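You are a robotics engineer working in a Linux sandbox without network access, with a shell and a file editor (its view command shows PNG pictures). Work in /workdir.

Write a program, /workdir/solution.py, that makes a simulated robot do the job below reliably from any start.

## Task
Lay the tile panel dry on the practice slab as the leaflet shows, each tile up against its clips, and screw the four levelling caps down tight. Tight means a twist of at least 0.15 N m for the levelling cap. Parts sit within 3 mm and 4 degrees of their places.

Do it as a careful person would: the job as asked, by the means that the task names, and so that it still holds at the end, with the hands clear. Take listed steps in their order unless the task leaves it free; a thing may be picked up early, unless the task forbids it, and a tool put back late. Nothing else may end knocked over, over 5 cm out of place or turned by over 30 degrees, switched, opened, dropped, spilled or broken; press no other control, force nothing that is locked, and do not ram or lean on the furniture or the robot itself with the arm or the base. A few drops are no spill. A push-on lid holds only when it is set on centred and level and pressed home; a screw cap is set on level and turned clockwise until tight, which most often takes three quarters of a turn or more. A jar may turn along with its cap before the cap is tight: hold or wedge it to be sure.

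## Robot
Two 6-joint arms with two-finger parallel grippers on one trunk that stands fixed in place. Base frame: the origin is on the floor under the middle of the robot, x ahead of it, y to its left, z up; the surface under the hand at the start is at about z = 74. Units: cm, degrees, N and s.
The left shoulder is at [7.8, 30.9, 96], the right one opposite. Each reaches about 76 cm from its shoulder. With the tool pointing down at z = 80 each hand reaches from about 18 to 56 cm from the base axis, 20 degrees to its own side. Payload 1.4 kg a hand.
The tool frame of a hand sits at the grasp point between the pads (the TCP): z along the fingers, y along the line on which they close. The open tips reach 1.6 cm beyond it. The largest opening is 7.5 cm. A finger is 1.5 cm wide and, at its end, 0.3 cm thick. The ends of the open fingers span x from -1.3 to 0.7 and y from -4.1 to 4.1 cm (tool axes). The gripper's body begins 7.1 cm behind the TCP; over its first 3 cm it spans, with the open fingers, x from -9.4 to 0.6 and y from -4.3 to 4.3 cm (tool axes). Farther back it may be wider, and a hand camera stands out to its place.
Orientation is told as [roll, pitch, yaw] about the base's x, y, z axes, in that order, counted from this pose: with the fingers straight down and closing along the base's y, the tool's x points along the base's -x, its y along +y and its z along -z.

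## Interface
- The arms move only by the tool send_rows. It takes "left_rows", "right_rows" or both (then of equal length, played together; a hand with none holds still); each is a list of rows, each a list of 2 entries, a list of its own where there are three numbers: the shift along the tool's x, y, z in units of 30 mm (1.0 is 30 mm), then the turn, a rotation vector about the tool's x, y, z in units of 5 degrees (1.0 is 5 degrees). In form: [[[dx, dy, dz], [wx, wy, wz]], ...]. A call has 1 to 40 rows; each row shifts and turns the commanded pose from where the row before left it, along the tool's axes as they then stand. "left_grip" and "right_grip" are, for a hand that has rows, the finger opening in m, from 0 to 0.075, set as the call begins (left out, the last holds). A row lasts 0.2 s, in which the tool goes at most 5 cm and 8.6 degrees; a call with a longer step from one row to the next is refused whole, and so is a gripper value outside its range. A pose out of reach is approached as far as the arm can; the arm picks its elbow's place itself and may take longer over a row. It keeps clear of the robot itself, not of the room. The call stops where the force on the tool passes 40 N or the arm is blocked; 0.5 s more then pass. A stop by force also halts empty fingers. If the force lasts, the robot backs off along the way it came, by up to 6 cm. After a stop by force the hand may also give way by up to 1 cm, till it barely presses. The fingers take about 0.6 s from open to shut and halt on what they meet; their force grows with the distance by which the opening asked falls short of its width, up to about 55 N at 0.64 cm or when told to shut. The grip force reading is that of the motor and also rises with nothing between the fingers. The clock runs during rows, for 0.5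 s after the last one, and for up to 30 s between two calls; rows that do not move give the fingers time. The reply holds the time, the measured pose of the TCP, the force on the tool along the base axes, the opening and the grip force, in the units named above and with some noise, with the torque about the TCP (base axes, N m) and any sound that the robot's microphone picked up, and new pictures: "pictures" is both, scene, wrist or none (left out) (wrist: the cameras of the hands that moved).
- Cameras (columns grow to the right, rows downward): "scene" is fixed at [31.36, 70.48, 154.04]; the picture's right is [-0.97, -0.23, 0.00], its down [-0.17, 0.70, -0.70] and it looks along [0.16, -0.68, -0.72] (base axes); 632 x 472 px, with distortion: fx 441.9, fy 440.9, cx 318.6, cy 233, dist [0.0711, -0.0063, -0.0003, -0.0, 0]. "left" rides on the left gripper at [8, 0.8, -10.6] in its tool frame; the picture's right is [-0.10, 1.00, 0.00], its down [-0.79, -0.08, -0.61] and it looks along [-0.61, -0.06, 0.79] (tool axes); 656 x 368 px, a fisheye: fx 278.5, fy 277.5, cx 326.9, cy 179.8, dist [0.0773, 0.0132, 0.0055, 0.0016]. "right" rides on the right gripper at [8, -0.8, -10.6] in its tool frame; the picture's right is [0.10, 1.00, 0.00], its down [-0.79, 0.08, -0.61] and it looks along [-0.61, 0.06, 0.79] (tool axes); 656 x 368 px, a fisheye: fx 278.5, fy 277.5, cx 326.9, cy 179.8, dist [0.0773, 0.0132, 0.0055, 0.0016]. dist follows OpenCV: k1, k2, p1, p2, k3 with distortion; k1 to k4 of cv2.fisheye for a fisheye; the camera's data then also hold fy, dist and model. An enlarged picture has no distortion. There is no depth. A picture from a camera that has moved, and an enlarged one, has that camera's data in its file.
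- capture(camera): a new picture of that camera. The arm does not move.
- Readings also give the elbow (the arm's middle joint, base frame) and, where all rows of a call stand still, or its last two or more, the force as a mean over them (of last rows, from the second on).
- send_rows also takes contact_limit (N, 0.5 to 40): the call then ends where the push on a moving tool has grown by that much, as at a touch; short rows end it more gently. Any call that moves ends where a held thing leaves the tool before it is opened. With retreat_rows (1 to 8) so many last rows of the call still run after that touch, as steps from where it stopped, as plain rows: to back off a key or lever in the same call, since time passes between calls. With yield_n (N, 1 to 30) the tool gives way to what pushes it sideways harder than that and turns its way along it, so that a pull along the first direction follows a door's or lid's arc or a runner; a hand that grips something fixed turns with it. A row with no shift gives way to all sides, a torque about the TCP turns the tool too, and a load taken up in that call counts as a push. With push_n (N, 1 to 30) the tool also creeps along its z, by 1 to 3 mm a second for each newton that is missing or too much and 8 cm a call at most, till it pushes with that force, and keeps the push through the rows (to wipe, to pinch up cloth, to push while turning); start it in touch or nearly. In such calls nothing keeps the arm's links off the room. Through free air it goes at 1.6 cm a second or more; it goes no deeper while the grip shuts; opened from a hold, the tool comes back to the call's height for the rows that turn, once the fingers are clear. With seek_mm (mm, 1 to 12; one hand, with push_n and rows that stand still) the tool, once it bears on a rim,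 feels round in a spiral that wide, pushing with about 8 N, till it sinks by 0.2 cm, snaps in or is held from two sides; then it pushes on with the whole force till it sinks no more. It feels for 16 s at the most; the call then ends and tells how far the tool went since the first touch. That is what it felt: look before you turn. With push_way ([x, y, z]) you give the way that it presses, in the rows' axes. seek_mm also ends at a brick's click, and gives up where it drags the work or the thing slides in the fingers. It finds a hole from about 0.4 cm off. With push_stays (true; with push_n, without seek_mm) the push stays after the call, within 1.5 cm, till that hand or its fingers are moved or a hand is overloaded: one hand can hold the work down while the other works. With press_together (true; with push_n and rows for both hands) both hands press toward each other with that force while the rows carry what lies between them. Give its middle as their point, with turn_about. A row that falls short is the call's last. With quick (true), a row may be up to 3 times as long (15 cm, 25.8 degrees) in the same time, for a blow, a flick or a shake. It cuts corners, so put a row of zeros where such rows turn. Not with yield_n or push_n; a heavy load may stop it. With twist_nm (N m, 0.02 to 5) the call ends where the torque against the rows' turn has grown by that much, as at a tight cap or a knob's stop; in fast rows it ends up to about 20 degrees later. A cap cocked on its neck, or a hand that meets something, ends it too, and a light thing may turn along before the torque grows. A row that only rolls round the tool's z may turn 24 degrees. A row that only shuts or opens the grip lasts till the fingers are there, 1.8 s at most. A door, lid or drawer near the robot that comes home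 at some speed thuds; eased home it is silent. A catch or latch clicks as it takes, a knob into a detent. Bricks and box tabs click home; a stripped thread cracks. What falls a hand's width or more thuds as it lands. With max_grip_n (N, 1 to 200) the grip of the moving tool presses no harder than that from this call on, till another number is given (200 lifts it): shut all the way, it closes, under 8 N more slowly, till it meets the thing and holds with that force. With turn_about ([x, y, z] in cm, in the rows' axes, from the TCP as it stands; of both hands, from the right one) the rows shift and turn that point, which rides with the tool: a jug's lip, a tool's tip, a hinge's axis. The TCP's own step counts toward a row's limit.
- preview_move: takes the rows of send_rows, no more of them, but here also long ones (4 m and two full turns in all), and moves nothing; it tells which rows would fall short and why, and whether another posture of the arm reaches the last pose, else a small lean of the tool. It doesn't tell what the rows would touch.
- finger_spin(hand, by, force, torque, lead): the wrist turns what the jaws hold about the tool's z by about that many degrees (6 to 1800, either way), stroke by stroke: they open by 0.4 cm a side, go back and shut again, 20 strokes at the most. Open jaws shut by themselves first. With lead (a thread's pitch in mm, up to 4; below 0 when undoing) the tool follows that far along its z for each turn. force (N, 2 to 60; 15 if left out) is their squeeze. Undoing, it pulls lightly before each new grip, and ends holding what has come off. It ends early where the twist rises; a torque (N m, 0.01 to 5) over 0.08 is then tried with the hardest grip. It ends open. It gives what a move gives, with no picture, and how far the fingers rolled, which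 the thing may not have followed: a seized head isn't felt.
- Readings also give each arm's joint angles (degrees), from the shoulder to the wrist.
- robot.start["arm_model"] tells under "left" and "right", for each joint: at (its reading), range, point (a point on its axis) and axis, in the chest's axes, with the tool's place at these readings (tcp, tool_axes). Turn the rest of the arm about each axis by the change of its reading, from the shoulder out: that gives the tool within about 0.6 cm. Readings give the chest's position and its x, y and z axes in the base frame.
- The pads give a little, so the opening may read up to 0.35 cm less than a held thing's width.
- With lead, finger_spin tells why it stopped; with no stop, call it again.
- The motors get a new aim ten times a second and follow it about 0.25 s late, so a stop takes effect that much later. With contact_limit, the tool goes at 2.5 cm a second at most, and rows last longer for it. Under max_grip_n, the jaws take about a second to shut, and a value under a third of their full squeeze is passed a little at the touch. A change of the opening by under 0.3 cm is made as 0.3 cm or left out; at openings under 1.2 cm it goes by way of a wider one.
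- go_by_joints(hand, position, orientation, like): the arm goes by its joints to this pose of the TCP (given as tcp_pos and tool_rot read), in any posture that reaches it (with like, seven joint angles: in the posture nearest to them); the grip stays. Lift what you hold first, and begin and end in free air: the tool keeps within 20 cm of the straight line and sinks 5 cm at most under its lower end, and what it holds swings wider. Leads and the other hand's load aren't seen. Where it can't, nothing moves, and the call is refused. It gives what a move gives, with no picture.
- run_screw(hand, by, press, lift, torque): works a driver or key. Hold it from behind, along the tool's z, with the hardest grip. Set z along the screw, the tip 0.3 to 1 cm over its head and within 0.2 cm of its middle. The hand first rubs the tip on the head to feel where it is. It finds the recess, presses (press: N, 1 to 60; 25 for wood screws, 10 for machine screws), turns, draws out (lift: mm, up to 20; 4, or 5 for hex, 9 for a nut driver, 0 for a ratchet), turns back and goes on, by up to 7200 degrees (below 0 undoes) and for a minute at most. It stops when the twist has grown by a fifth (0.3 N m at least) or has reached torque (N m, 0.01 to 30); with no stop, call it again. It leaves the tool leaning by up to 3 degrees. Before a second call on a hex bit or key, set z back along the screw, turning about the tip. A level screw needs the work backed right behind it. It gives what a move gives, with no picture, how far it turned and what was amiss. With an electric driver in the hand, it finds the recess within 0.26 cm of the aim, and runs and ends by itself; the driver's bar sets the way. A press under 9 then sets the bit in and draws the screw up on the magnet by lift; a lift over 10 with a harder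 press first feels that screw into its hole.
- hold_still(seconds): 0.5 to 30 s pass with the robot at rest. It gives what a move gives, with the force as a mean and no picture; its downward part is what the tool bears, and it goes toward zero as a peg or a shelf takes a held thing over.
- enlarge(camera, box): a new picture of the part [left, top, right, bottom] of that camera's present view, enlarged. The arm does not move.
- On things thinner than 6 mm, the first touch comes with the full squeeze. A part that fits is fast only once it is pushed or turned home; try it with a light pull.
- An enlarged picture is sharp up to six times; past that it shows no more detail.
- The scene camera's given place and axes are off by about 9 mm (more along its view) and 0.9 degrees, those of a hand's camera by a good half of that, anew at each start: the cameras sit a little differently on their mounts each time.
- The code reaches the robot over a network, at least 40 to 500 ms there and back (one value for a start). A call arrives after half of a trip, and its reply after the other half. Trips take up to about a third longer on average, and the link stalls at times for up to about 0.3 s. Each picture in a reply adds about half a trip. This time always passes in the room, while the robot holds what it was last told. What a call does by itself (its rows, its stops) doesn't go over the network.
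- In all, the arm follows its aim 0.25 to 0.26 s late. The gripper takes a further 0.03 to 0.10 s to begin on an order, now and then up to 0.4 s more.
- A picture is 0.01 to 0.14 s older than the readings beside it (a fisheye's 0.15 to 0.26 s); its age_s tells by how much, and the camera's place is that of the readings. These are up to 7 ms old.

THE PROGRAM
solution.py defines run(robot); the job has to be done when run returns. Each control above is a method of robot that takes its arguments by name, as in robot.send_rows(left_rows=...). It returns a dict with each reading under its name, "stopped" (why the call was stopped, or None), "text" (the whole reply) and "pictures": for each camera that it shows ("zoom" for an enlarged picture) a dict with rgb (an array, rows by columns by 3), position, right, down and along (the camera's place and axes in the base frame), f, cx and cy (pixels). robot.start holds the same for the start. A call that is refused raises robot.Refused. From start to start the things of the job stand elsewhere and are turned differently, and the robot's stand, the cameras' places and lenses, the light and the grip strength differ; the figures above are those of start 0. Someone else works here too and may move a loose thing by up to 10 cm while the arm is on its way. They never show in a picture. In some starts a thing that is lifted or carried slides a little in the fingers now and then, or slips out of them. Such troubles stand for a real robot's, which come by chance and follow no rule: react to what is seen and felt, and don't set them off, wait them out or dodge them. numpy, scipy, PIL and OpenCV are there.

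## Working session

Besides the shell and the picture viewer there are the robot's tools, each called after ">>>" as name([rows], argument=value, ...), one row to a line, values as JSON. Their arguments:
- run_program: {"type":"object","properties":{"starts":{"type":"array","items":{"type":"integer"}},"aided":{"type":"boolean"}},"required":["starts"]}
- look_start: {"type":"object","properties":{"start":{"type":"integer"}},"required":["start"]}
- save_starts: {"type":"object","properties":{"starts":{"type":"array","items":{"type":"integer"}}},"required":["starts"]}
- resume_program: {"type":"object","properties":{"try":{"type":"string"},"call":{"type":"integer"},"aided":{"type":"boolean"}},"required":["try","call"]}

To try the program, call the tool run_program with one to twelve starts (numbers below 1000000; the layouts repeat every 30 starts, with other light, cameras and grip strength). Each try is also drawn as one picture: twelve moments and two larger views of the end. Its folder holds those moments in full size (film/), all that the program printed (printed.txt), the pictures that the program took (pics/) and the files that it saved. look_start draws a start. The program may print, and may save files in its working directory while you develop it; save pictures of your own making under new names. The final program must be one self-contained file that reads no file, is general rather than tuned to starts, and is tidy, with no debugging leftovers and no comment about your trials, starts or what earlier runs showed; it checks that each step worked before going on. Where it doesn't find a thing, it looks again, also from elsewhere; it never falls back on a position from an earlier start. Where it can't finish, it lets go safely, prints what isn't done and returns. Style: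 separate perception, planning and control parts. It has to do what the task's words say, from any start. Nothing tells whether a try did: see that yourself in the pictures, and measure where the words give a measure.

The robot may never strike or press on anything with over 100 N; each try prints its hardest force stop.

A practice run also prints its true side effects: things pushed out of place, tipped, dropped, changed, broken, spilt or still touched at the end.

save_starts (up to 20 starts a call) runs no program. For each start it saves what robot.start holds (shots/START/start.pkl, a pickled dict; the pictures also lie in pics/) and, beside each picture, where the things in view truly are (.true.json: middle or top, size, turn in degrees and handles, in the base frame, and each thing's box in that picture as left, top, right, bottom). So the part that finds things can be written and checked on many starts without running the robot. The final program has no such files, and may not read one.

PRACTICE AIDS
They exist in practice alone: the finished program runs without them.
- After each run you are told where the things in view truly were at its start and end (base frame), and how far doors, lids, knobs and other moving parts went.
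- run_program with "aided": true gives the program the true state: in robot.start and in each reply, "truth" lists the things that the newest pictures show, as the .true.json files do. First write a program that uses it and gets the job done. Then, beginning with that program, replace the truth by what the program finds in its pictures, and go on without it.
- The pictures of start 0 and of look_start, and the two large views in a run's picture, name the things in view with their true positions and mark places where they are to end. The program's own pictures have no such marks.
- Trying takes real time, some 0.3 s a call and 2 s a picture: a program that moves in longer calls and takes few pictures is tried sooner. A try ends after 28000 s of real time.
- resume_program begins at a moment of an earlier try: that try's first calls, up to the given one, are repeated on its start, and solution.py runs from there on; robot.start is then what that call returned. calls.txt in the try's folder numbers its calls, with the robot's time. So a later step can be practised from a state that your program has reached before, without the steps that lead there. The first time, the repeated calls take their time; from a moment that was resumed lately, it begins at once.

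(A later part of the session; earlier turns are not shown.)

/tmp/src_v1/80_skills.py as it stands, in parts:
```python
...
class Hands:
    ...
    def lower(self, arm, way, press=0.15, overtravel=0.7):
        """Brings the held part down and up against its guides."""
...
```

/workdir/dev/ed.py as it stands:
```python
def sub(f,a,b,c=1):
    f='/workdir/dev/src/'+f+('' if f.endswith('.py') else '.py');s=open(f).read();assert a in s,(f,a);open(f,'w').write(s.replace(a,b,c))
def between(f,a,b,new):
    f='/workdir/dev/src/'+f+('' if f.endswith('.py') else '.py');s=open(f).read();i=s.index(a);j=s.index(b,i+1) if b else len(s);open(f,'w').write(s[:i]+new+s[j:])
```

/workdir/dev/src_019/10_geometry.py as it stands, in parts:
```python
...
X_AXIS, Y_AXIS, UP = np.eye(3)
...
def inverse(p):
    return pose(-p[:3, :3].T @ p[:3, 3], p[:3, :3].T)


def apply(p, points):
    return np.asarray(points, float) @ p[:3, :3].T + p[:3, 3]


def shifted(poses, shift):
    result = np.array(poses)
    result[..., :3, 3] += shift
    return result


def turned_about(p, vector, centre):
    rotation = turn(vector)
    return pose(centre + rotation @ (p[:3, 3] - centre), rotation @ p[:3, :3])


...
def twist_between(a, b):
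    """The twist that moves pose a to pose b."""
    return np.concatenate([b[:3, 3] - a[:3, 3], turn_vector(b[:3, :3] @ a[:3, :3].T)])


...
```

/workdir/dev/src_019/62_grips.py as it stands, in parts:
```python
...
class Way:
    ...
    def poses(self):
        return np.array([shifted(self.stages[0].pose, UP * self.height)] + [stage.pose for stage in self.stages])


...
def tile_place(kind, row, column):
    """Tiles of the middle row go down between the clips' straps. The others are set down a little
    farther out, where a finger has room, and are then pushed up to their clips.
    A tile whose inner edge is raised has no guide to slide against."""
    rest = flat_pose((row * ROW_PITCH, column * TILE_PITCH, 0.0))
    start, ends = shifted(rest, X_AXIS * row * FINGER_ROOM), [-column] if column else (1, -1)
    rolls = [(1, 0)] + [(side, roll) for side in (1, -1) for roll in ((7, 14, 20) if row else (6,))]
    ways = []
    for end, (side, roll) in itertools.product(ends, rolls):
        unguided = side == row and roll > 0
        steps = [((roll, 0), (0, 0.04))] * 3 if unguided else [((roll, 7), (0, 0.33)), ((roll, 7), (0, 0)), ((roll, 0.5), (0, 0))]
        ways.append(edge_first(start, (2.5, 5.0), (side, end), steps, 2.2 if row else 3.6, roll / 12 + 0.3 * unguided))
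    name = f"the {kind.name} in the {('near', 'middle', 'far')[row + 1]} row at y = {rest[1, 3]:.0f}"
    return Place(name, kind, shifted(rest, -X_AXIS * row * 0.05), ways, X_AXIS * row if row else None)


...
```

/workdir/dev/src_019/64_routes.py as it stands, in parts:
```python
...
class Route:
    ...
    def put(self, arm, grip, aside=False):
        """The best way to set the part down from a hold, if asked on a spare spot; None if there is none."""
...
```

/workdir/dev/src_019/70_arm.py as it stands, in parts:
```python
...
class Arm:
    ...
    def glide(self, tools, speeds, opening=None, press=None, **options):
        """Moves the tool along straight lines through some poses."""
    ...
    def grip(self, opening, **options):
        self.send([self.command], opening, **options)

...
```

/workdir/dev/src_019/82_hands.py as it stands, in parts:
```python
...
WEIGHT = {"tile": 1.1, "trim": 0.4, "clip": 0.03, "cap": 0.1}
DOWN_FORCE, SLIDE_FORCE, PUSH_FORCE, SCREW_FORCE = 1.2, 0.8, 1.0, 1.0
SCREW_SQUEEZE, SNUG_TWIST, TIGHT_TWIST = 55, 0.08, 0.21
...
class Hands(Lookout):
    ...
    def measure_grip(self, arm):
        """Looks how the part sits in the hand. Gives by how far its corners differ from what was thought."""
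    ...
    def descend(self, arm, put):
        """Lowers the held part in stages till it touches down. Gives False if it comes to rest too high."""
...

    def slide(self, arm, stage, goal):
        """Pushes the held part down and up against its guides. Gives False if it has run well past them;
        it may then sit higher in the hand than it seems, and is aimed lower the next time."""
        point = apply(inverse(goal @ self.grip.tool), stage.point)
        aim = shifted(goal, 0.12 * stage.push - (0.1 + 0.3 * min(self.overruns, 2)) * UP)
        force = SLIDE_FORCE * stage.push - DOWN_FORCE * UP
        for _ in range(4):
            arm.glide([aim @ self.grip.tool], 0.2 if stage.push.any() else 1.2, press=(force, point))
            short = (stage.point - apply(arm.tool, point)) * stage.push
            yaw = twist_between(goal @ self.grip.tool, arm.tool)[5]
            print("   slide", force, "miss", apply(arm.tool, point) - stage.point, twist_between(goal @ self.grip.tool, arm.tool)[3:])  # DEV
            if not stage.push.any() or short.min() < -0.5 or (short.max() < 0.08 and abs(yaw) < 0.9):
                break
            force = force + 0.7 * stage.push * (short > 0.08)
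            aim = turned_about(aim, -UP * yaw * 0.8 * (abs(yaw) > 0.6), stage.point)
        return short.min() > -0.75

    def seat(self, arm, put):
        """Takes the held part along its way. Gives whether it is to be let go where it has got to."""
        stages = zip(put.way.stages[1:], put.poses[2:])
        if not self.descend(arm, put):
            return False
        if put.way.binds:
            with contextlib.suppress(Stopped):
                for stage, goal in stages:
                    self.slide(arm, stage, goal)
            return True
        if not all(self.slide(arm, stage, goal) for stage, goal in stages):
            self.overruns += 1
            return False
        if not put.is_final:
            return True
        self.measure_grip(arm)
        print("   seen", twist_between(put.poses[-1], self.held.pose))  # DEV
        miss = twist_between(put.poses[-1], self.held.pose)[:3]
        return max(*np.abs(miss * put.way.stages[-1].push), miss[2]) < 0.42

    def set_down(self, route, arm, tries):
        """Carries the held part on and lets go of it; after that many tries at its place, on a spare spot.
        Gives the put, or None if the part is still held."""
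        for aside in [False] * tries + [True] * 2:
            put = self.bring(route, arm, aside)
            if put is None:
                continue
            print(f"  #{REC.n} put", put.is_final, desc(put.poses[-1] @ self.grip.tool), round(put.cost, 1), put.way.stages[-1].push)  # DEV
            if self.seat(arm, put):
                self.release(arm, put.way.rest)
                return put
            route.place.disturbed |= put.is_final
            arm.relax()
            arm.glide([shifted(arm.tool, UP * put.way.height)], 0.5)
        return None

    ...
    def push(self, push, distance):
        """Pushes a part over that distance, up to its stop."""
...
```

```bash
cd /workdir/dev; cat > /tmp/p1.py <<'EOF'
from ed import *
H='src/82_hands.py'
between(H,'    def slide(self, arm, stage, goal):','    def set_down(','''    def slide(self, arm, stage, goal):
        """Pushes the held part down and up against its guides. Gives by how much its bearing point misses its mark.
        A part that has run past its guides may sit higher in the hand than it seems, and is aimed lower."""
        point = apply(inverse(goal @ self.grip.tool), stage.point)
        aim = shifted(goal, 0.12 * stage.push - (0.1 + 0.3 * min(self.overruns, 2)) * UP)
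        force = SLIDE_FORCE * stage.push - DOWN_FORCE * UP
        for _ in range(4):
            arm.glide([aim @ self.grip.tool], 0.2 if stage.push.any() else 1.2, press=(force, point))
            miss, yaw = apply(arm.tool, point) - stage.point, twist_between(goal @ self.grip.tool, arm.tool)[5]
            beyond = miss * stage.push
            print("   slide", force, "miss", miss, twist_between(goal @ self.grip.tool, arm.tool)[3:])  # DEV
            if not stage.push.any() or beyond.max() > 0.5 or (beyond.min() > -0.08 and abs(yaw) < 0.9):
                break
            force = force + 0.7 * stage.push * (beyond < -0.08)
            aim = turned_about(aim, -UP * yaw * 0.8 * (abs(yaw) > 0.6), stage.point)
        return miss

    def guide_in(self, arm, stage, goal):
        """Slides the held part on to a stage. Gives False if it runs well past its guides, or if a tile
        is caught short of them or tips in the fingers."""
        miss = self.slide(arm, stage, goal)
        beyond = miss * stage.push
        if beyond.max() > 0.75:
            self.overruns += 1
            return False
        return self.held.kind.sort != "tile" or (beyond.min() > -0.11 and miss[2] > -0.4)

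    def seat(self, arm, put):
        """Takes the held part along its way. Gives whether it is to be let go where it has got to."""
        stages = zip(put.way.stages[1:], put.poses[2:])
        if not self.descend(arm, put):
            return False
        if put.way.binds:
            with contextlib.suppress(Stopped):
                for stage, goal in stages:
                    self.slide(arm, stage, goal)
            return True
        if not all(self.guide_in(arm, stage, goal) for stage, goal in stages):
            return False
        if not put.is_final:
            return True
        self.measure_grip(arm)
        print("   seen", twist_between(put.poses[-1], self.held.pose))  # DEV
        miss = twist_between(put.poses[-1], self.held.pose)[:3]
        return bool(np.all(np.r_[np.abs(miss * put.way.stages[-1].push)[:2], miss[2]] < RELEASE_LIMITS[self.held.kind.sort]))

''')
sub(H,'''DOWN_FORCE, SLIDE_FORCE''','''RELEASE_LIMITS = {"tile": (0.42, 0.42, 0.34), "trim": (0.7, 0.42, 0.42), "clip": (0.42, 0.42, 0.42)}
DOWN_FORCE, SLIDE_FORCE''')
G='src/62_grips.py'
sub(G,'''        steps = [((roll, 0), (0, 0.04))] * 3 if unguided else [((roll, 7), (0, 0.33)), ((roll, 7), (0, 0)), ((roll, 0.5), (0, 0))]
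''','''        steps = [((roll, 0), (0, 0.04))] * 3 if unguided else [((roll, 7), (0, short)), ((roll, 7), (0, 0)), ((roll, 0.5), (0, 0))]
''')
sub(G,'''    ways = []
    for end, (side, roll) in''','''    ways, short = [], 0.33 if row else 0.21
    for end, (side, roll) in''')
EOF
cat ed.py; python3 /tmp/p1.py; git status 2>/dev/null | head -2; python3 t72.py trim 016 017 018 019 | cut -c1-200 | tail -30;  python3 t72.py clip 016 017 018 019 | cut -c1-200 | tail -20
```

```text
def sub(f,a,b,c=1):
    f='/workdir/dev/src/'+f+('' if f.endswith('.py') else '.py');s=open(f).read();assert a in s,(f,a);open(f,'w').write(s.replace(a,b,c))
def between(f,a,b,new):
    f='/workdir/dev/src/'+f+('' if f.endswith('.py') else '.py');s=open(f).read();i=s.index(a);j=s.index(b,i+1) if b else len(s);open(f,'w').write(s[:i]+new+s[j:])
112 {'ok': 89, 'retry': 23, 'BAD': 0}
016 12 81 edge trim at y = 16 yaw0 t10 r-3 hz -0.45 z [0.09 0.09 0.22 0.15] y 1.25 T None retry
017 30 77 edge trim at y = 16 yaw-0 t20 r-2 hz -0.09 z [-0.26 -0.24 -0.14] y 0.67 T None retry
017 30 87 edge trim at y = 16 yaw-0 t20 r-2 hz -0.06 z [-0.27 -0.19 -0.17 -0.17] y 1.14 T None retry
017 30 98 edge trim at y = 16 yaw-0 t20 r-2 hz -0.06 z [-0.25 -0.26 -0.15 -0.14] y 1.09 T None retry
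017 30 131 edge trim at y = 16 yaw-0 t20 r-2 hz -0.17 z [-0.28 -0.27 -0.13] y 0.75 T None retry
017 30 141 edge trim at y = 16 yaw-0 t20 r-2 hz -0.03 z [-0.27 -0.26 -0.11] y 0.71 T None retry
017 30 151 edge trim at y = 16 yaw-0 t20 r-2 hz -0.18 z [-0.3  -0.23 -0.2  -0.18] y 1.13 T None retry
017 30 181 edge trim at y = 16 yaw-0 t20 r-2 hz -0.41 z [-0.25 -0.16 -0.12 -0.13] y 1.19 T None retry
017 30 192 edge trim at y = 16 yaw-0 t20 r-2 hz 0.04 z [-0.22 -0.2  -0.21 -0.19] y 1.21 T None retry
017 30 203 edge trim at y = 16 yaw-0 t20 r-2 hz 0.06 z [-0.17 -0.21 -0.16] y 0.77 T None retry
017 39 54 edge trim at y = 16 yaw-0 t30 r3 hz 0.01 z [-0.16  0.29  0.42  0.17] y -0.2 T None retry
017 39 65 edge trim at y = 16 yaw-0 t30 r4 hz 0.03 z [-0.17  0.36  0.48  0.22] y -0.25 T None retry
017 48 108 edge trim at y = -16 yaw0 t10 r-2 hz 0.25 z [0.13 0.21 0.31 0.29] y 0.66 T [-0.47  0.59  0.34  0.73] retry
018 66 85 edge trim at y = 16 yaw-0 t26 r4 hz -0.06 z [-0.39 -0.34 -0.31] y -0.89 T None retry
018 66 95 edge trim at y = 16 yaw-0 t26 r4 hz 0.15 z [-0.58 -0.39 -0.27 -0.21] y -1.07 T None retry
018 66 106 edge trim at y = 16 yaw-0 t26 r4 hz 0.04 z [-0.71 -0.44 -0.35 -0.34] y -0.92 T None retry
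018 66 135 edge trim at y = 16 yaw-0 t20 r4 hz 0.19 z [-0.24 -0.2  -0.16 -0.12] y -0.2 T [ 0.45 -0.03 -0.07  0.97] retry
018 66 148 edge trim at y = 16 yaw-0 t20 r4 hz 0.04 z [-0.14 -0.06 -0.05 -0.01] y -0.16 T [ 0.64 -0.1  -0.04 -0.1 ] retry
018 66 161 edge trim at y = 16 yaw-0 t20 r4 hz 0.07 z [-0.21 -0.06 -0.12 -0.1 ] y -0.18 T [ 0.59 -0.1  -0.09  0.23] retry
019 106 54 edge trim at y = 16 yaw-0 t30 r3 hz 0.5 z [-0.06 -0.02  0.18  0.12] y -0.12 T None retry
019 113 73 edge trim at y = 16 yaw0 t21 r3 hz 0.05 z [-0.05 -0.02  0.01  0.01] y -0.08 T [ 0.45 -0.01  0.17  0.45] retry
019 113 86 edge trim at y = 16 yaw0 t21 r3 hz -0.17 z [-0.06 -0.03 -0.   -0.05] y -0.12 T [0.44 0.   0.1  0.56] retry
019 113 99 edge trim at y = 16 yaw0 t21 r3 hz -0.04 z [-0.08 -0.02 -0.04 -0.06] y -0.08 T [ 0.43 -0.    0.1   0.45] retry
Counter({(4, 'ok'): 89, (4, 'retry'): 18, (3, 'retry'): 5})
177 {'ok': 176, 'retry': 0, 'BAD': 1}
017 34 145 clip at x = 3, y = -5 yaw89 t16 r-6 hz -0.11 z [-0.02] y -0.1 T [ 0.03 -0.01 -0.02 -0.31] BAD
Counter({(1, 'ok'): 171, (2, 'ok'): 4, (1, 'BAD'): 1, (3, 'ok'): 1})Traceback (most recent call last):
  File "/tmp/p1.py", line 1, in <module>
    from ed import *
ModuleNotFoundError: No module named 'ed'
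```

```bash
cd /workdir/dev; sed -i "s#'src/82_hands.py'#'82_hands'#; s#'src/62_grips.py'#'62_grips'#" /tmp/p1.py; PYTHONPATH=. python3 /tmp/p1.py; diff -r src_019 src | head -90; cat src/55_scene.py
```

```text
diff -r src_019/62_grips.py src/62_grips.py
199c199
<     ways = []
---
>     ways, short = [], 0.33 if row else 0.21
202c202
<         steps = [((roll, 0), (0, 0.04))] * 3 if unguided else [((roll, 7), (0, 0.33)), ((roll, 7), (0, 0)), ((roll, 0.5), (0, 0))]
---
>         steps = [((roll, 0), (0, 0.04))] * 3 if unguided else [((roll, 7), (0, short)), ((roll, 7), (0, 0)), ((roll, 0.5), (0, 0))]
diff -r src_019/82_hands.py src/82_hands.py
8a9
> RELEASE_LIMITS = {"tile": (0.42, 0.42, 0.34), "trim": (0.7, 0.42, 0.42), "clip": (0.42, 0.42, 0.42)}
110,111c111,112
<         """Pushes the held part down and up against its guides. Gives False if it has run well past them;
<         it may then sit higher in the hand than it seems, and is aimed lower the next time."""
---
>         """Pushes the held part down and up against its guides. Gives by how much its bearing point misses its mark.
>         A part that has run past its guides may sit higher in the hand than it seems, and is aimed lower."""
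117,120c118,121
<             short = (stage.point - apply(arm.tool, point)) * stage.push
<             yaw = twist_between(goal @ self.grip.tool, arm.tool)[5]
<             print("   slide", force, "miss", apply(arm.tool, point) - stage.point, twist_between(goal @ self.grip.tool, arm.tool)[3:])  # DEV
<             if not stage.push.any() or short.min() < -0.5 or (short.max() < 0.08 and abs(yaw) < 0.9):
---
>             miss, yaw = apply(arm.tool, point) - stage.point, twist_between(goal @ self.grip.tool, arm.tool)[5]
>             beyond = miss * stage.push
>             print("   slide", force, "miss", miss, twist_between(goal @ self.grip.tool, arm.tool)[3:])  # DEV
>             if not stage.push.any() or beyond.max() > 0.5 or (beyond.min() > -0.08 and abs(yaw) < 0.9):
122c123
<             force = force + 0.7 * stage.push * (short > 0.08)
---
>             force = force + 0.7 * stage.push * (beyond < -0.08)
124c125,135
<         return short.min() > -0.75
---
>         return miss
> 
>     def guide_in(self, arm, stage, goal):
>         """Slides the held part on to a stage. Gives False if it runs well past its guides, or if a tile
>         is caught short of them or tips in the fingers."""
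>         miss = self.slide(arm, stage, goal)
>         beyond = miss * stage.push
>         if beyond.max() > 0.75:
>             self.overruns += 1
>             return False
>         return self.held.kind.sort != "tile" or (beyond.min() > -0.11 and miss[2] > -0.4)
136,137c147
<         if not all(self.slide(arm, stage, goal) for stage, goal in stages):
<             self.overruns += 1
---
>         if not all(self.guide_in(arm, stage, goal) for stage, goal in stages):
144c154
<         return max(*np.abs(miss * put.way.stages[-1].push), miss[2]) < 0.42
---
>         return bool(np.all(np.r_[np.abs(miss * put.way.stages[-1].push)[:2], miss[2]] < RELEASE_LIMITS[self.held.kind.sort]))


WORK_AREA = np.array([(-22.5, -58.0), (23.0, 56.0)])
FARTHEST_SIGHT, FARTHEST_CHECK = 48.0, 33.0
FOUND = []  # DEV
RESTING_TURNS = {"tile": [(0, 0, 0)], "trim": [(0, 0, 0), (90, 0, 0)]}
LEANING_TURNS = {"tile": [(0, roll, 0) for roll in (25, -25, 48, -48, 72, -72)] + [(22, 0, 0), (-22, 0, 0)],
                 "trim": [(45, 0, 0), (-45, 0, 0)]}
COMPASS = np.array(ring(1.0, 0.0))[:, :2]
SURE_CREDIT = 0.75


def colour_match(part, look, others, glare=False):
    """How well the colours suit the part where it should show, and the share of it that shows."""
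    points, normals = part.kind.shape.skin
    points = apply(part.pose, points)
    facing = (unit(look.eye[:3, 3] - points) * (normals @ part.pose[:3, :3].T)).sum(axis=1)
    points, facing = points[facing > 0], facing[facing > 0]
    view, seen = look.views[0], look.in_camera(points)
    weights = facing * (view.shows(seen) & ~look.hidden(points, others))
    alike = likeness(part.kind.colours + part.kind.glare * glare, view.colours(view.project(seen)[None])[0])
    return float(alike @ weights / max(weights.sum(), 1e-6)), float(weights.sum() / facing.sum())


def sight_spread(look, point, across, along, turns):
    """A spread that is widest along the line of sight to a point."""
    sight = unit(point - look.eye[:3, 3])
    spread = spread_of(across, turns)
    spread[:3, :3] += np.outer(sight, sight) * along ** 2
    return spread


def leant(kind, guess, leans):
    """A pose turned about the part's middle by each of some rotation vectors, in the part's axes."""
    return [guess @ turned_about(np.eye(4), lean, kind.shape.centre) for lean in leans]


def flat_guesses(kind, look):
    """Poses at which a tile or a trim may lie, from where its colour fills an oblong of its size.
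    For each such patch the level poses come first, then the leaning ones."""
    half = kind.shape.corners.max(axis=0)
    low = np.maximum(WORK_AREA[0] - 5, look.eye[:2, 3] - 36)
    high = np.minimum(WORK_AREA[1], look.eye[:2, 3] + 36)
    top = TopView(look, low, high, BOARD_Z + min(half[2], 0.5 + half[:2].min() / 5), 0.3)
    alike, scores = likeness(kind.colours, top.colours), []
    yaws = np.arange(0, 180, 9 if kind.sort == "tile" else 4)
    for yaw in yaws:
        inside, share = top.mean(alike, half[:2], yaw)
        around, _ = top.mean(alike, half[:2] + 1.2, yaw, hole=tuple(half[:2] + 0.5))
        scores.append((inside - 0.8 * around) * np.minimum(share / 0.6, 1))
    for guess in top.peaks(scores, yaws, 1.2, 0.25, 8):
        guess[2, 3], sight = BOARD_Z, guess[:3, 3] - look.eye[:3, 3]
        poses = [shifted(guess, sight * rise / sight[2]) for rise in ((1.0, 2.0) if over_slab(guess[:3, 3], 1.0) else (0.0, -1.2))]
        level = [p for upright in poses for p in leant(kind, upright, RESTING_TURNS[kind.sort])]
        leaning = leant(kind, shifted(poses[0], sight * 0.7 / sight[2]), LEANING_TURNS[kind.sort])
        yield ([(p, sight_spread(look, p[:3, 3], 0.4, 0.8, turns)) for p in level for turns in ((2, 2, 3), (9, 9, 4))],
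               [(p, sight_spread(look, p[:3, 3], 0.6, 1.2, (9, 9, 5))) for p in leaning])


@functools.cache
def attitudes(kind):
    """Rotations in which a clip or a cap may rest, with a penalty for the less common ones."""
    spins = np.arange(0, 180, 15) if kind is CLIP else [0]
    leans = (0, 18, 34, 65, 90, 110) if kind is CLIP else (0, 18, 36, 65, 99, 180)
    rows = [(turn(UP * way) @ turn(X_AXIS * lean) @ turn(UP * spin), 0.04 * (lean > 0) + 0.03 * (lean > 40))
            for lean in leans for way in (range(0, 360, 20) if lean % 180 else [0]) for spin in spins]
    return columns(rows)


def blobs(kind, look, known):
    """The sight lines of each patch of a kind's colour that no known part explains."""
    view = look.views[0]
    pixels = np.argwhere(ndimage.binary_opening(likeness(kind.colours, view.image) > 0.4))[:, ::-1]
    rays = view.rays(pixels) @ look.eye[:3, :3].T
    ranges = (BOARD_Z - look.eye[2, 3]) / np.minimum(rays[:, 2], -1e-3)
    points = look.eye[:3, 3] + rays * ranges[:, None]
    fresh = ((points[:, :2] > WORK_AREA[0]) & (points[:, :2] < WORK_AREA[1] + 3)).all(axis=1) & (ranges < FARTHEST_SIGHT)
    fresh[fresh] = ~look.hidden(points[fresh] + 3 * rays[fresh], known)
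    mask = np.zeros(view.image.shape[:2], bool)
    mask[pixels[fresh, 1], pixels[fresh, 0]] = True
    labels = ndimage.label(mask)[0][pixels[:, 1], pixels[:, 0]]
    areas = np.bincount(labels, (ranges / view.focal[0]) ** 2)
    for label in np.flatnonzero((areas > 4) & (areas < 45)):
        patch = rays[labels == label]
        if label and areas[label] < 19:
            yield patch
        if label and areas[label] > 15:
            along = (patch - patch.mean(axis=0)) @ np.linalg.svd(patch - patch.mean(axis=0), full_matrices=False)[2][0]
            yield from np.array_split(patch[np.argsort(along)], max(2, round(areas[label] / 12)))


def lump_guesses(kind, look, known):
    """Poses at which a clip or a cap may rest, from how well their outlines suit a patch of colour."""
    rotations, penalties = attitudes(kind)
    corners = (kind.shape.corners - kind.shape.centre) @ rotations.transpose(0, 2, 1)
    for rays in blobs(kind, look, known):
        sight = unit(rays.mean(axis=0))
        plane = np.linalg.svd(sight[None])[2][1:]
        rough = (BOARD_Z + 1.0 - look.eye[2, 3]) / sight[2]
        patch = (rays @ plane.T / (rays @ sight)[:, None] @ COMPASS.T).max(axis=0) + 0.3 / look.views[0].focal[0]
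        outlines = (corners @ plane.T / (1 + corners @ sight / rough)[..., None] @ COMPASS.T).max(axis=1)
        sizes = np.clip(outlines.mean(axis=1) / patch.mean(), rough - 2.5, rough + 2.5)
        misfits = patch * sizes[:, None] - outlines
        shifts = misfits @ COMPASS / (len(COMPASS) / 2)
        costs = np.sqrt(((misfits - shifts @ COMPASS.T) ** 2).mean(axis=1)) + penalties + 0.02 * np.abs(sizes - rough)
        upright, lying = np.flatnonzero(penalties == 0), np.flatnonzero(rotations[:, 2, 2] < 0.1)
        guesses = []
        for i in dict.fromkeys([*upright[np.argsort(costs[upright])[:2]], *np.argsort(costs)[:4], *lying[np.argsort(costs[lying])[:2]]]):
            centre = look.eye[:3, 3] + sight * sizes[i] + shifts[i] @ plane
            turns = (7, 7, 7) if penalties[i] else (2, 2, 7)
            guesses.append((pose(centre - rotations[i] @ kind.shape.centre, rotations[i]),
                            sight_spread(look, centre, 0.2, 0.8, turns)))
        yield guesses, []


def unrest(part, others):
    """A penalty for a pose in which a part can hardly be at rest: afloat, sunk in or out of balance."""
    points = apply(part.pose, np.r_[part.kind.shape.skin[0], part.kind.shape.corners])
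    lean, near = lean_of(part.pose), [other for other in others if norm(other.centre - part.centre) < 12]
    props = np.min([thing.distance(points) for thing in [Part(SLAB, np.eye(4)), *near]], axis=0)
    if over_slab(points).any() or props.min() < 0.3:
        gaps = np.minimum(props, np.maximum(points[:, 2] - BOARD_Z, np.minimum(points[:, 2] - TABLE_Z, 0)))
        borne = points[gaps < max(gaps.min(), 0) + 0.4] - part.centre
        fault = abs(gaps.min()) + max(-(borne[:, :2] @ COMPASS.T).max(axis=0).min(), 0) / 2
    else:
        fault = min(abs(points[:, 2].min() - level) for level in ((TABLE_Z,) if 8 < lean < 50 else (TABLE_Z, BOARD_Z)))
    unusual = lean > 8 or points[:, 2].min() < (TABLE_Z + BOARD_Z) / 2
    on_edge = part.kind is TRIM and 0.35 < abs(part.pose[2, 1]) < 0.94
    return 0.04 * unusual + 0.1 * on_edge + min(0.25 * max(0.0, fault - 0.3) ** 2, 0.3)


def settle(part):
    """Refines the pose of a part that seems to lie flat on something by taking it that it does."""
    axes = part.pose[:3, :3].T * np.sign(part.pose[2, :3])[:, None]
    lean = turn_between(axes[axes[:, 2].argmax()], UP)
    if norm(lean) > 5:
        return
    corners = apply(turned_about(part.pose, lean, part.centre), part.kind.shape.corners)
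    levels = (0.0, TILE_THICKNESS) if over_slab(part.centre) else (TABLE_Z, BOARD_Z)
    drop = min(np.array(levels) - corners[:, 2].min(), key=abs)
    spread = spread_at(part.spread, part.centre - part.pose[:3, 3])
    gain = spread[:, 2:5] @ np.linalg.inv(spread[2:5, 2:5] + np.diag([0.15 + max(0.0, abs(drop) - 0.5), 0.4, 0.4]) ** 2)
    twist = gain @ (drop, *lean[:2])
    part.pose = shifted(turned_about(part.pose, twist[3:], part.centre), twist[:3])


def find_in_hand(kind, guess, look, others):
    """The pose of a held part, if it shows, and whether the part has slid from where it was thought to be.
    The pads leave it little room but to shift and turn between them; the plainest account that fits is taken."""
    usual = (1.0, 0.8, 1.0) if kind is TRIM else (1.5, 3.0, 1.5)
    turned = (1.5, 12, 1.5) if kind.sort in ("trim", "tile") else (8, 15, 5)
    fits = []
    for shifts, turns in ((0.2, 0.09, 0.15), usual), ((0.6, 0.12, 0.5), usual), ((0.7, 0.12, 0.7), turned):
        spread = spread_at(spread_of(shifts, turns, look.tool[:3, :3]), guess[:3, 3] - look.tool[:3, 3])
        fit = fit_shape(kind, guess, spread, look, others)
        if not fits or fit.holds(max(fits[-1].agreement + 0.1, 0.62), 0.2):
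            fits.append(fit)
        if fits[-1].agreement > 0.82:
            break
    return fits[-1].pose if fits[-1].holds(0.6, 0.2) else None, len(fits) > 1


def overlap(one, other):
    return other.distance(apply(one.pose, one.kind.shape.skin[0])).min() < -0.45 or norm(one.centre - other.centre) < (
        0.8 if TRIM in (one.kind, other.kind) else 2.0)


@dataclass
class Letdown:
    """A try at a part that has come to nothing: where the part seemed to be, and how which hand went for it."""
    kind: Kind
    centre: np.ndarray
    hand: str
    tool: np.ndarray


class Scene:
    """The parts, as far as they have been seen, and those that are not where they were thought to be."""

    def __init__(self):
        self.parts, self.missing, self.letdowns = [], [], []

    def others(self, part):
        return [other for other in self.parts if other is not part]

    def lose(self, part):
        self.parts = self.others(part)
        self.missing = [other for other in self.missing if other is not part] + [part]

    def note_letdown(self, part, hand, tool):
        self.letdowns.append(Letdown(part.kind, part.centre, hand, tool))

    def letdowns_at(self, part):
        return [letdown for letdown in self.letdowns if letdown.kind is part.kind and norm(letdown.centre - part.centre) < 1.5]

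    def standing(self, part):
        """How far a part is believed in: by its looks, less the tries at it that came to nothing."""
        return 2.0 if part.placed else part.credit - 0.05 * len(self.letdowns_at(part))

    def lacking(self, standing=-math.inf):
        return [kind for kind, count in STOCK.items()
                if sum(part.kind is kind and self.standing(part) >= standing for part in self.parts) < count]

    @staticmethod
    def judge(kind, guess, spread, look, others, least_shown=0.35, scope=1.0, glare=True):
        """Fits a part. Its credit tells how well edges and colours bear it out; it has none if too little shows."""
        fit = fit_shape(kind, guess, spread, look, others, scope)
        part = Part(kind, fit.pose, fit.spread)
        colour, shown = colour_match(part, look, others, glare)
        part.credit = fit.agreement * min(1.0, 0.3 + colour) * (min(fit.seen, shown) > least_shown)
        return part

    def _best_of(self, kind, guesses, look, others):
        """The best of the parts fitted from some guesses. What is seen from afar counts for less."""
        trials = [self.judge(kind, guess, spread, look, others, 0.55, glare=False) for guess, spread in guesses]
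        for trial in trials:
            trial.credit -= unrest(trial, others) + 0.012 * max(norm(trial.centre - look.eye[:3, 3]) - 30, 0)
        return max(trials, key=lambda trial: trial.credit)

    def _take_up(self, found):
        """Takes up a part that has been found, unless one that is believed in more lies there.
        With its kind complete, it has to be clearly better than the most doubtful one, which it replaces."""
        rivals = [part for part in self.parts if overlap(found, part)]
        if any(found.credit <= self.standing(part) + 0.2 * (part.kind is not found.kind) for part in rivals):
            return
        part = next((part for part in rivals if part.kind is found.kind), found)
        fellows = [other for other in self.parts if other.kind is found.kind and other not in rivals]
        if len(fellows) >= STOCK[found.kind]:
            rivals.append(min(fellows, key=self.standing))
            if self.standing(found) < self.standing(rivals[-1]) + 0.12:
                return
        part.pose, part.spread, part.credit = found.pose, found.spread, found.credit
        self.parts = [other for other in self.parts if other not in rivals] + [part]
        settle(part)

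    def search(self, kind, look, thorough=False):
        """Takes up the parts of a kind that show and are not known yet, or not for sure.
        A thorough search also reckons with unlikely poses."""
        def known():
            return [part for part in self.parts if part.kind is not kind or self.standing(part) >= SURE_CREDIT]

        lumpy = kind in (CLIP, CAP)
        for likely, unlikely in lump_guesses(kind, look, known()) if lumpy else flat_guesses(kind, look):
            others = known()
            if any(overlap(Part(kind, likely[0][0]), part) for part in others if part.kind is kind):
                continue
            best = self._best_of(kind, likely, look, others)
            if thorough and unlikely and best.credit < 0.85 and colour_match(best, look, others)[0] > 0.5:
                best = max(best, self._best_of(kind, unlikely, look, others), key=lambda trial: trial.credit)
            far_edge = WORK_AREA[1] if lumpy else (BACK_OF_BENCH - 1.0, WORK_AREA[1, 1])
            FOUND.append(best)  # DEV
            if (best.centre[:2] > WORK_AREA[0]).all() and (best.centre[:2] < far_edge).all() and best.credit > (0.4 if lumpy else 0.6):
                self._take_up(best)

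    def measure(self, part, starts, looks, least_shown):
        """Fits a part to some looks together. Each start is a guess, its spread and the share of that to be
        searched; a later one has to fit clearly better. Gives the best fit and its credit in each look."""
        others, best, best_credits, best_score = self.others(part), None, None, -math.inf
        for guess, spread, scope in starts:
            trial, credits = Part(part.kind, guess, spread), []
            for look in looks:
                step = self.judge(part.kind, trial.pose, trial.spread + spread_of(0.03, 0.2), look, others, least_shown, scope)
                credits.append(step.credit)
                trial = step if step.credit > 0.6 else trial
            score = np.mean(np.square(credits)) - unrest(trial, others)
            if score > best_score + 0.07:
                best, best_credits, best_score = trial, credits, score
            if best_score > 0.66:
                break
        return best, best_credits

    def recheck(self, part, look):
        """Measures a known part again, if the look shows it well enough. Gives False if it is plainly gone."""
        others = self.others(part)
        colour, shown = colour_match(part, look, others)
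        if norm(part.centre - look.eye[:3, 3]) > FARTHEST_CHECK or shown < 0.45:
            return True
        starts = [(part.pose, part.spread + spread, 1.0) for spread in (spread_of(0.14, 0.8), spread_of(0.5, 5.0))]
        trial, (credit,) = self.measure(part, starts, [look], 0.2)
        credit -= unrest(trial, others)
        if credit > min(SURE_CREDIT, part.credit) - 0.08:
            part.pose, part.spread = trial.pose, trial.spread
            settle(part)
        part.credit += (credit - part.credit) * 0.6
        return part.credit > 0.3 and (credit > 0.4 or colour > 0.45)

    def refine(self, part, guess, level, looks):
        """Measures a part by some close looks, searching ever farther from a guess. With several looks,
        or if it has sat in its place, a pose in which it lies level is tried first. Gives the credits of the looks that show it."""
        starts = [(*level, 0.3)] * (len(looks) > 1 or part.placed)
        starts += [(guess, spread_of(0.25, 2.5), scope) for scope in (0.3, 1.0)]
        starts += [(leaning, spread_of(0.5, 5.0), 1.0)
                   for leaning in leant(part.kind, guess, [(roll, 0, 0) for roll in ((0, 45, -45, 90) if part.kind is TRIM else (0,))])]
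        trial, credits = self.measure(part, starts, looks, 0.25)
        if max(credits) > 0.6:
            part.pose, part.spread = trial.pose, trial.spread
        return [credit for credit in credits if credit > 0.6]

    def is_gone(self, part, look):
        """Whether a look plainly shows other colours where a part should be."""
        colour, shown = colour_match(part, look, self.others(part), glare=True)
        return shown > 0.3 and colour < 0.4

    def update(self, look, sought=None):
        """Measures the loose parts in view, and searches for what is gone, lacking or in doubt,
        and thoroughly for a kind that is sought."""
        for part in [part for part in self.parts if not part.placed and not self.recheck(part, look)]:
            self.lose(part)
        for kind in STOCK:
            if kind is sought or kind in self.lacking(SURE_CREDIT):
                self.search(kind, look, kind is sought)
```

```bash
cd /workdir/runs; ls 019_start106; cat > /workdir/dev/t73.py <<'EOF'
import glob,re,sys,numpy as np
np.set_printoptions(precision=2,suppress=True,linewidth=190)
for f in sorted(sum((glob.glob(f'/workdir/runs/{b}_*/log.txt') for b in sys.argv[1:]),[])):
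    name=None;pre={};post={};t=False;loos=0
    for l in open(f):
        if m:=re.match(r'#\d+ review the (.*)',l):name=m[1]
        elif re.match(r'#\d+ tighten',l):t=True;name=None
        elif re.match(r'#\d+ loosen',l):loos+=1
        elif re.match(r'#\d+ the',l):name=None
        if name and ('near' in name or 'far' in name) and (m:=re.match(r'   #\d+ inspect \S+ \[.*?\] \[(.*?)\]',l)):
            e=np.array(list(map(float,m[1].split())));s=1 if 'far' in name else -1
            k=('F' if s>0 else 'N')+name.split('=')[-1].strip()
            (post if t else pre)[k]=(e[0]*s,e[5],e[0]*s+4.5*np.radians(abs(e[5])))
    print(f.split('/')[-2][:3],f.split('/')[-2][9:].rjust(3),'L',loos,' '.join(f"{k}:{pre.get(k,[0]*3)[2]:.2f}>{post[k][2]:.2f}({post[k][0]:.2f})" for k in sorted(post)))
EOF
python3 /workdir/dev/t73.py 017 018 019
```

```text
calls.txt
film
film.png
log.txt
pics
printed.txt
rec.pkl
solution.py
017  30 L 0 F-10:0.03>0.06(-0.04) F0:0.04>0.48(0.36) F10:0.00>0.06(0.05) N-10:0.12>0.13(0.12) N0:0.02>0.17(0.10) N10:0.04>0.09(0.06)
017  32 L 0 F-10:-0.03>0.04(-0.09) F0:-0.03>0.08(0.04) F10:0.09>0.01(-0.02) N-10:0.02>0.13(0.09) N0:0.07>0.19(0.17) N10:0.04>0.21(0.18)
017  34 L 0 F-10:0.14>0.06(0.01) F0:0.02>0.11(0.06) F10:-0.06>0.14(0.13) N-10:0.06>0.23(0.17) N0:0.06>0.16(0.12) N10:-0.05>0.04(0.01)
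017  36 L 0 
017  37 L 0 F-10:0.14>0.03(-0.01) F0:0.06>0.05(0.02) F10:0.06>0.11(0.08) N-10:0.04>0.14(0.01) N0:-0.00>0.16(0.12) N10:-0.09>0.01(-0.04)
017  39 L 0 F-10:-0.07>0.05(0.00) F0:-0.05>0.11(0.06) F10:0.09>0.17(0.08) N-10:0.02>0.08(0.00) N0:0.14>0.17(0.14) N10:0.11>0.17(0.14)
017  40 L 0 F-10:0.08>0.00(-0.03) F0:0.07>0.09(0.07) F10:0.10>0.22(0.19) N-10:0.00>0.13(0.06) N0:0.02>0.18(0.14) N10:-0.04>-0.05(-0.12)
017  48 L 0 F-10:0.01>0.03(0.01) F0:-0.04>0.08(0.04) F10:-0.10>0.17(0.14) N-10:-0.10>0.07(0.01) N0:0.01>0.21(0.12) N10:-0.03>0.10(0.09)
017  49 L 0 F-10:0.09>0.09(0.04) F0:-0.03>0.03(0.02) F10:0.13>0.05(0.05) N-10:0.01>0.37(0.18) N0:0.05>0.07(0.06) N10:-0.02>0.06(0.01)
017  50 L 0 F-10:0.11>0.01(-0.03) F0:0.09>0.00(-0.02) F10:-0.04>-0.01(-0.07) N-10:0.03>0.26(0.14) N0:-0.01>0.19(0.17) N10:-0.06>0.03(-0.08)
017  55 L 1 F-10:-0.02>0.11(0.05) F0:-0.04>0.18(0.08) F10:0.10>0.15(0.11) N-10:0.08>0.08(0.07) N0:0.05>0.16(0.12) N10:-0.05>0.00(-0.04)
017  59 L 2 F-10:0.11>0.20(0.15) F0:0.02>-0.01(-0.04) F10:-0.09>0.12(-0.03) N-10:-0.05>0.56(0.55) N0:0.07>0.24(0.17) N10:-0.02>0.19(0.16)
018  60 L 0 F-10:-0.07>0.02(-0.03) F0:0.14>0.10(0.05) F10:0.05>0.02(0.02) N-10:0.11>0.18(0.11) N0:0.08>0.24(0.21) N10:-0.08>0.01(-0.01)
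018  61 L 0 F-10:0.04>0.03(0.02) F0:0.10>0.16(0.12) F10:-0.06>0.16(0.13) N-10:0.06>0.07(0.06) N0:0.06>0.24(0.15) N10:-0.03>0.07(0.00)
018  65 L 0 F-10:0.01>0.05(0.03) F0:0.14>0.07(0.07) F10:0.03>0.11(0.10) N-10:0.07>0.22(0.18) N0:-0.04>0.22(0.16) N10:-0.01>0.08(0.05)
018  66 L 0 F-10:0.06>0.00(-0.00) F0:0.09>0.08(0.08) F10:0.04>0.13(0.11) N-10:-0.06>0.07(-0.04) N0:0.05>0.12(0.10) N10:0.04>-0.03(-0.03)
018  67 L 0 F-10:-0.04>0.08(-0.05) F0:0.05>0.08(0.03) F10:0.11>0.12(0.09) N-10:0.07>0.22(0.14) N0:0.13>0.22(0.16) N10:-0.08>0.23(0.16)
018  69 L 0 F-10:0.11>0.05(0.02) F0:0.10>0.11(0.07) F10:0.05>0.05(-0.02) N-10:0.05>0.11(0.06) N0:-0.05>0.37(0.24) N10:-0.03>0.11(0.03)
018  73 L 0 F-10:-0.04>0.02(-0.01) F0:0.14>0.06(0.05) F10:0.01>0.26(0.11) N-10:0.01>0.11(0.10) N0:0.13>0.42(0.25) N10:-0.04>0.15(0.11)
018  75 L 0 F-10:-0.02>0.12(0.03) F0:-0.02>0.10(0.07) F10:0.10>0.08(0.06) N-10:0.08>0.02(-0.02) N0:-0.01>0.17(0.14) N10:-0.01>0.01(-0.05)
018  77 L 0 F-10:-0.03>0.02(-0.01) F0:-0.05>0.05(0.05) F10:0.06>0.11(0.04) N-10:0.02>0.21(0.09) N0:0.05>0.35(0.23) N10:0.06>0.12(0.12)
018  81 L 0 F-10:0.10>0.04(0.01) F0:0.11>0.08(0.05) F10:0.12>0.03(0.01) N-10:0.02>0.13(0.02) N0:-0.00>0.22(0.20) N10:-0.07>0.14(0.10)
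018  82 L 2 F-10:0.02>0.13(0.05) F0:-0.03>0.09(0.04) F10:-0.04>0.11(0.02) N-10:0.05>0.08(0.05) N0:0.04>0.19(0.16) N10:-0.02>0.03(0.01)
018  89 L 0 F-10:0.07>0.01(-0.00) F0:0.11>0.11(0.10) F10:0.06>0.14(0.07) N-10:0.14>0.16(0.12) N0:0.09>0.33(0.23) N10:-0.05>-0.04(-0.08)
019 102 L 0 F-10:0.13>0.18(0.09) F0:0.02>0.22(0.15) F10:0.05>0.03(0.03) N-10:0.05>0.22(0.11) N0:0.00>0.18(0.08) N10:-0.04>0.13(0.10)
019 104 L 0 F-10:0.05>0.05(0.02) F0:-0.02>0.06(0.06) F10:0.12>0.11(0.10) N-10:-0.02>0.24(0.13) N0:0.07>0.15(0.10) N10:-0.02>0.12(0.08)
019 105 L 0 F-10:0.01>0.16(0.09) F0:0.12>0.17(0.13) F10:0.08>-0.01(-0.03) N-10:-0.01>0.08(0.05) N0:0.10>0.19(0.17) N10:-0.06>0.12(0.07)
019 106 L 0 F-10:0.02>0.05(0.04) F0:0.43>0.36(0.25) F10:-0.06>0.28(0.22) N-10:0.06>0.21(0.09) N0:0.06>0.15(0.14) N10:0.07>0.10(0.04)
019 113 L 0 F-10:0.02>0.21(0.13) F0:-0.05>0.11(0.07) F10:0.03>0.08(0.07) N-10:0.03>0.17(0.09) N0:-0.11>0.24(0.22) N10:-0.02>0.24(0.14)
019 114 L 0 F-10:0.14>0.14(0.12) F0:0.02>0.05(0.05) F10:0.08>0.18(0.08) N-10:0.01>0.11(0.11) N0:-0.03>0.11(0.06) N10:-0.00>0.04(-0.03)
019 116 L 0 F-10:0.10>0.26(0.18) F0:0.08>0.04(0.02) F10:0.10>0.18(0.13) N-10:0.04>0.19(0.15) N0:0.02>0.26(0.22) N10:-0.03>-0.03(-0.04)
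019 117 L 0 F-10:0.07>0.09(-0.00) F0:0.09>0.18(0.12) F10:0.02>0.22(0.07) N-10:0.04>0.13(0.10) N0:-0.02>0.11(0.11) N10:-0.06>0.05(-0.00)
019  92 L 0 F-10:0.11>0.02(-0.01) F0:0.12>0.26(0.18) N-10:0.02>0.16(0.06) N0:0.03>0.08(0.08) N10:-0.06>0.00(-0.08)
019  93 L 0 F-10:-0.03>0.02(-0.06) F0:0.11>0.06(0.02) F10:0.12>0.25(0.20) N-10:0.11>0.19(0.19) N0:0.01>0.11(0.08) N10:-0.05>0.01(-0.03)
019  98 L 0 F-10:0.13>0.07(-0.02) F0:-0.02>0.21(0.17) F10:-0.08>0.06(-0.01) N-10:0.02>0.17(0.07) N0:0.07>0.41(0.26) N10:0.03>0.10(0.03)
019  99 L 2 F-10:0.13>0.03(-0.01) F0:0.09>0.11(0.09) F10:0.13>0.11(0.10) N-10:-0.00>0.10(0.06) N0:-0.04>0.06(0.04) N10:0.01>0.14(0.06)
```

```bash
cd /workdir/runs; grep -n -A9 "review the white tile in the far" 019_start106/log.txt | cut -c1-220; grep -n -B2 -A12 "review.*\|loosen" 019_start99/log.txt | cut -c1-200 | grep -B12 -A22 loosen | head -70
```

```text
399:#684 review the white tile in the far row at y = 0
400-   #687 inspect -80 [0.95] [ 0.26 -0.01  0.01  0.01  0.03 -1.92] sd [0.02 0.05 0.05 0.27 0.27 0.23] True False
401-   #690 inspect 0 [0.95 0.94] [ 0.26 -0.02  0.03  0.02 -0.03 -1.93] sd [0.03 0.05 0.04 0.3  0.29 0.27] True False
402-   #693 inspect -45 [0.95 0.94 0.95] [ 0.27 -0.02  0.04  0.05 -0.04 -1.97] sd [0.02 0.03 0.04 0.31 0.32 0.24] False False
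403-   #696 inspect 40 [0.95 0.94 0.95 0.92] [ 0.27 -0.02  0.03  0.09 -0.09 -1.99] sd [0.02 0.02 0.03 0.33 0.32 0.26] False False
404-#696 review the white tile in the near row at y = 0
405-   #699 inspect -80 [0.9] [-0.11  0.    0.24 -2.58 -0.08  0.22] sd [0.01 0.03 0.09 0.62 0.99 0.13] False False
406-   #702 inspect 0 [0.9  0.91] [-0.05  0.04  0.11 -1.58 -0.65 -0.08] sd [0.02 0.01 0.04 0.42 0.47 0.15] True False
407-   #706 inspect -45 [0.7  0.91 0.95] [-0.05  0.01  0.07 -0.16 -0.32  0.1 ] sd [0.02 0.02 0.03 0.25 0.26 0.15] True True
408-#706 review the green tile in the far row at y = 10
--
476:#885 review the white tile in the far row at y = 0
477-   #888 inspect -80 [0.92] [ 0.25  0.    0.02  0.02  0.01 -1.35] sd [0.02 0.05 0.05 0.27 0.27 0.21] True True
478-#888 review the white tile in the near row at y = 0
479-   #891 inspect -80 [0.82] [-0.14  0.02  0.04 -0.   -0.03 -0.11] sd [0.01 0.02 0.05 0.27 0.28 0.14] True True
480-#891 review the green tile in the far row at y = 10
481-   #896 inspect -80 [0.84] [ 0.22 -0.1   0.02  0.17 -0.   -0.82] sd [0.02 0.02 0.05 0.24 0.28 0.28] True True
482-#896 review the green tile in the near row at y = 10
483-   #899 inspect -80 [0.98] [-0.04  0.04  0.07  0.06 -0.05 -0.82] sd [0.01 0.03 0.05 0.26 0.28 0.12] True True
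484-#899 review the edge trim at y = 16
485-   #902 inspect -80 [0.95] [0.08 0.06 0.03 0.01 0.01 0.06] sd [0.01 0.01 0.04 0.28 0.24 0.11] True True
444:#833 review the edge trim at y = -16
445-   #836 inspect -80 [0.96] [ 0.04  0.01  0.05  0.04  0.06 -0.13] sd [0.02 0.01 0.04 0.28 0.24 0.1 ] True True
446-   #839 inspect 0 [0.96 0.75] [ 0.04 -0.06  0.07  0.15  0.11 -0.06] sd [0.03 0.01 0.04 0.34 0.29 0.09] True True
447:#839 review the green tile in the far row at y = -10
448-   #842 inspect -80 [0.94] [-0.   -0.02 -0.01 -0.02  0.01 -0.86] sd [0.01 0.02 0.05 0.24 0.28 0.15] True True
449:#842 review the green tile in the near row at y = -10
450-   #845 inspect -80 [0.87] [-0.18 -0.03  0.17 -1.19 -0.5   2.35] sd [0.02 0.03 0.08 0.57 1.14 0.12] True False
451-   #848 inspect 0 [0.75 0.89] [-0.19 -0.06  0.13 -0.24 -0.25  2.28] sd [0.01 0.01 0.03 0.29 0.31 0.15] True True
452:#848 review the white tile in the far row at y = 0
453-   #851 inspect -80 [0.94] [0.1  0.01 0.05 0.15 0.01 0.19] sd [0.02 0.03 0.05 0.23 0.28 0.25] True True
454:#851 review the white tile in the near row at y = 0
455-   #854 inspect -80 [0.94] [-0.29  0.    0.01  0.08  0.    2.81] sd [0.01 0.02 0.05 0.25 0.27 0.17] False True
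456:#854 loosen the cap at x = -3, y = 5
457-   #860 h 0.14 twist 0.84 Mz -0.10 w 2.52 [-0.02  0.04  0.03 -0.26 -0.03 -1.  ]
458:#864 loosen the cap at x = -3, y = -5
459-   #870 h 0.21 twist 0.84 Mz -0.05 w 2.52 [ 0.03 -0.02 -0.09  0.14  0.05 -1.21]
460-  #874 push 0.51 ('left', '[-9.5  0.   1.9] yaw-0 t27 r0', np.float64(0.6))
461-   at 0 [ 0.03  0.03  0.12 -0.24 -0.02  0.14]
462-   pushed 1.0 [-0.1   0.18 -0.1   0.49  0.32  0.18]
463-   #886 inspect None [0.92] [-0.04 -0.04  0.02 -0.   -0.18  0.15] sd [0.04 0.01 0.03 0.24 0.2  0.31] True True
464:#886 review the green tile in the far row at y = 10
465-   #889 inspect -80 [0.98] [ 0.14 -0.01  0.06 -0.08 -0.07 -0.25] sd [0.03 0.04 0.04 0.17 0.25 0.27] True True
466:#889 review the green tile in the near row at y = 10
467-   #892 inspect -80 [0.99] [-0.05  0.04  0.06  0.11 -0.06 -1.24] sd [0.01 0.02 0.04 0.21 0.27 0.13] True True
468:#892 review the edge trim at y = 16
469-   #895 inspect -80 [0.93] [ 0.05  0.05  0.04  0.04 -0.03 -0.18] sd [0.01 0.02 0.03 0.28 0.15 0.11] True True
470-   #898 inspect 0 [0.93 0.9 ] [ 0.06 -0.    0.02  0.09 -0.05 -0.18] sd [0.02 0.01 0.03 0.33 0.2  0.09] True True
471--- #898 t 1901 real 2324 cpu 129
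472:#898 review the green tile in the far row at y = 10
473-   #901 inspect -80 [0.98] [ 0.13 -0.02  0.04 -0.08 -0.02 -0.3 ] sd [0.02 0.04 0.04 0.17 0.25 0.26] True True
474:#901 review the green tile in the near row at y = 10
475-   #904 inspect -80 [0.99] [-0.05  0.03  0.05  0.12 -0.07 -1.26] sd [0.01 0.02 0.04 0.21 0.27 0.13] True True
476:#904 review the white tile in the far row at y = 0
477-   #909 inspect -80 [0.92] [0.09 0.01 0.05 0.16 0.01 0.27] sd [0.02 0.03 0.05 0.24 0.28 0.25] True True
478:#909 review the white tile in the near row at y = 0
479-   #912 inspect -80 [0.99] [ 0.01  0.05 -0.03 -0.07 -0.02  0.23] sd [0.01 0.03 0.05 0.26 0.28 0.16] True True
480:#912 review the green tile in the far row at y = -10
```

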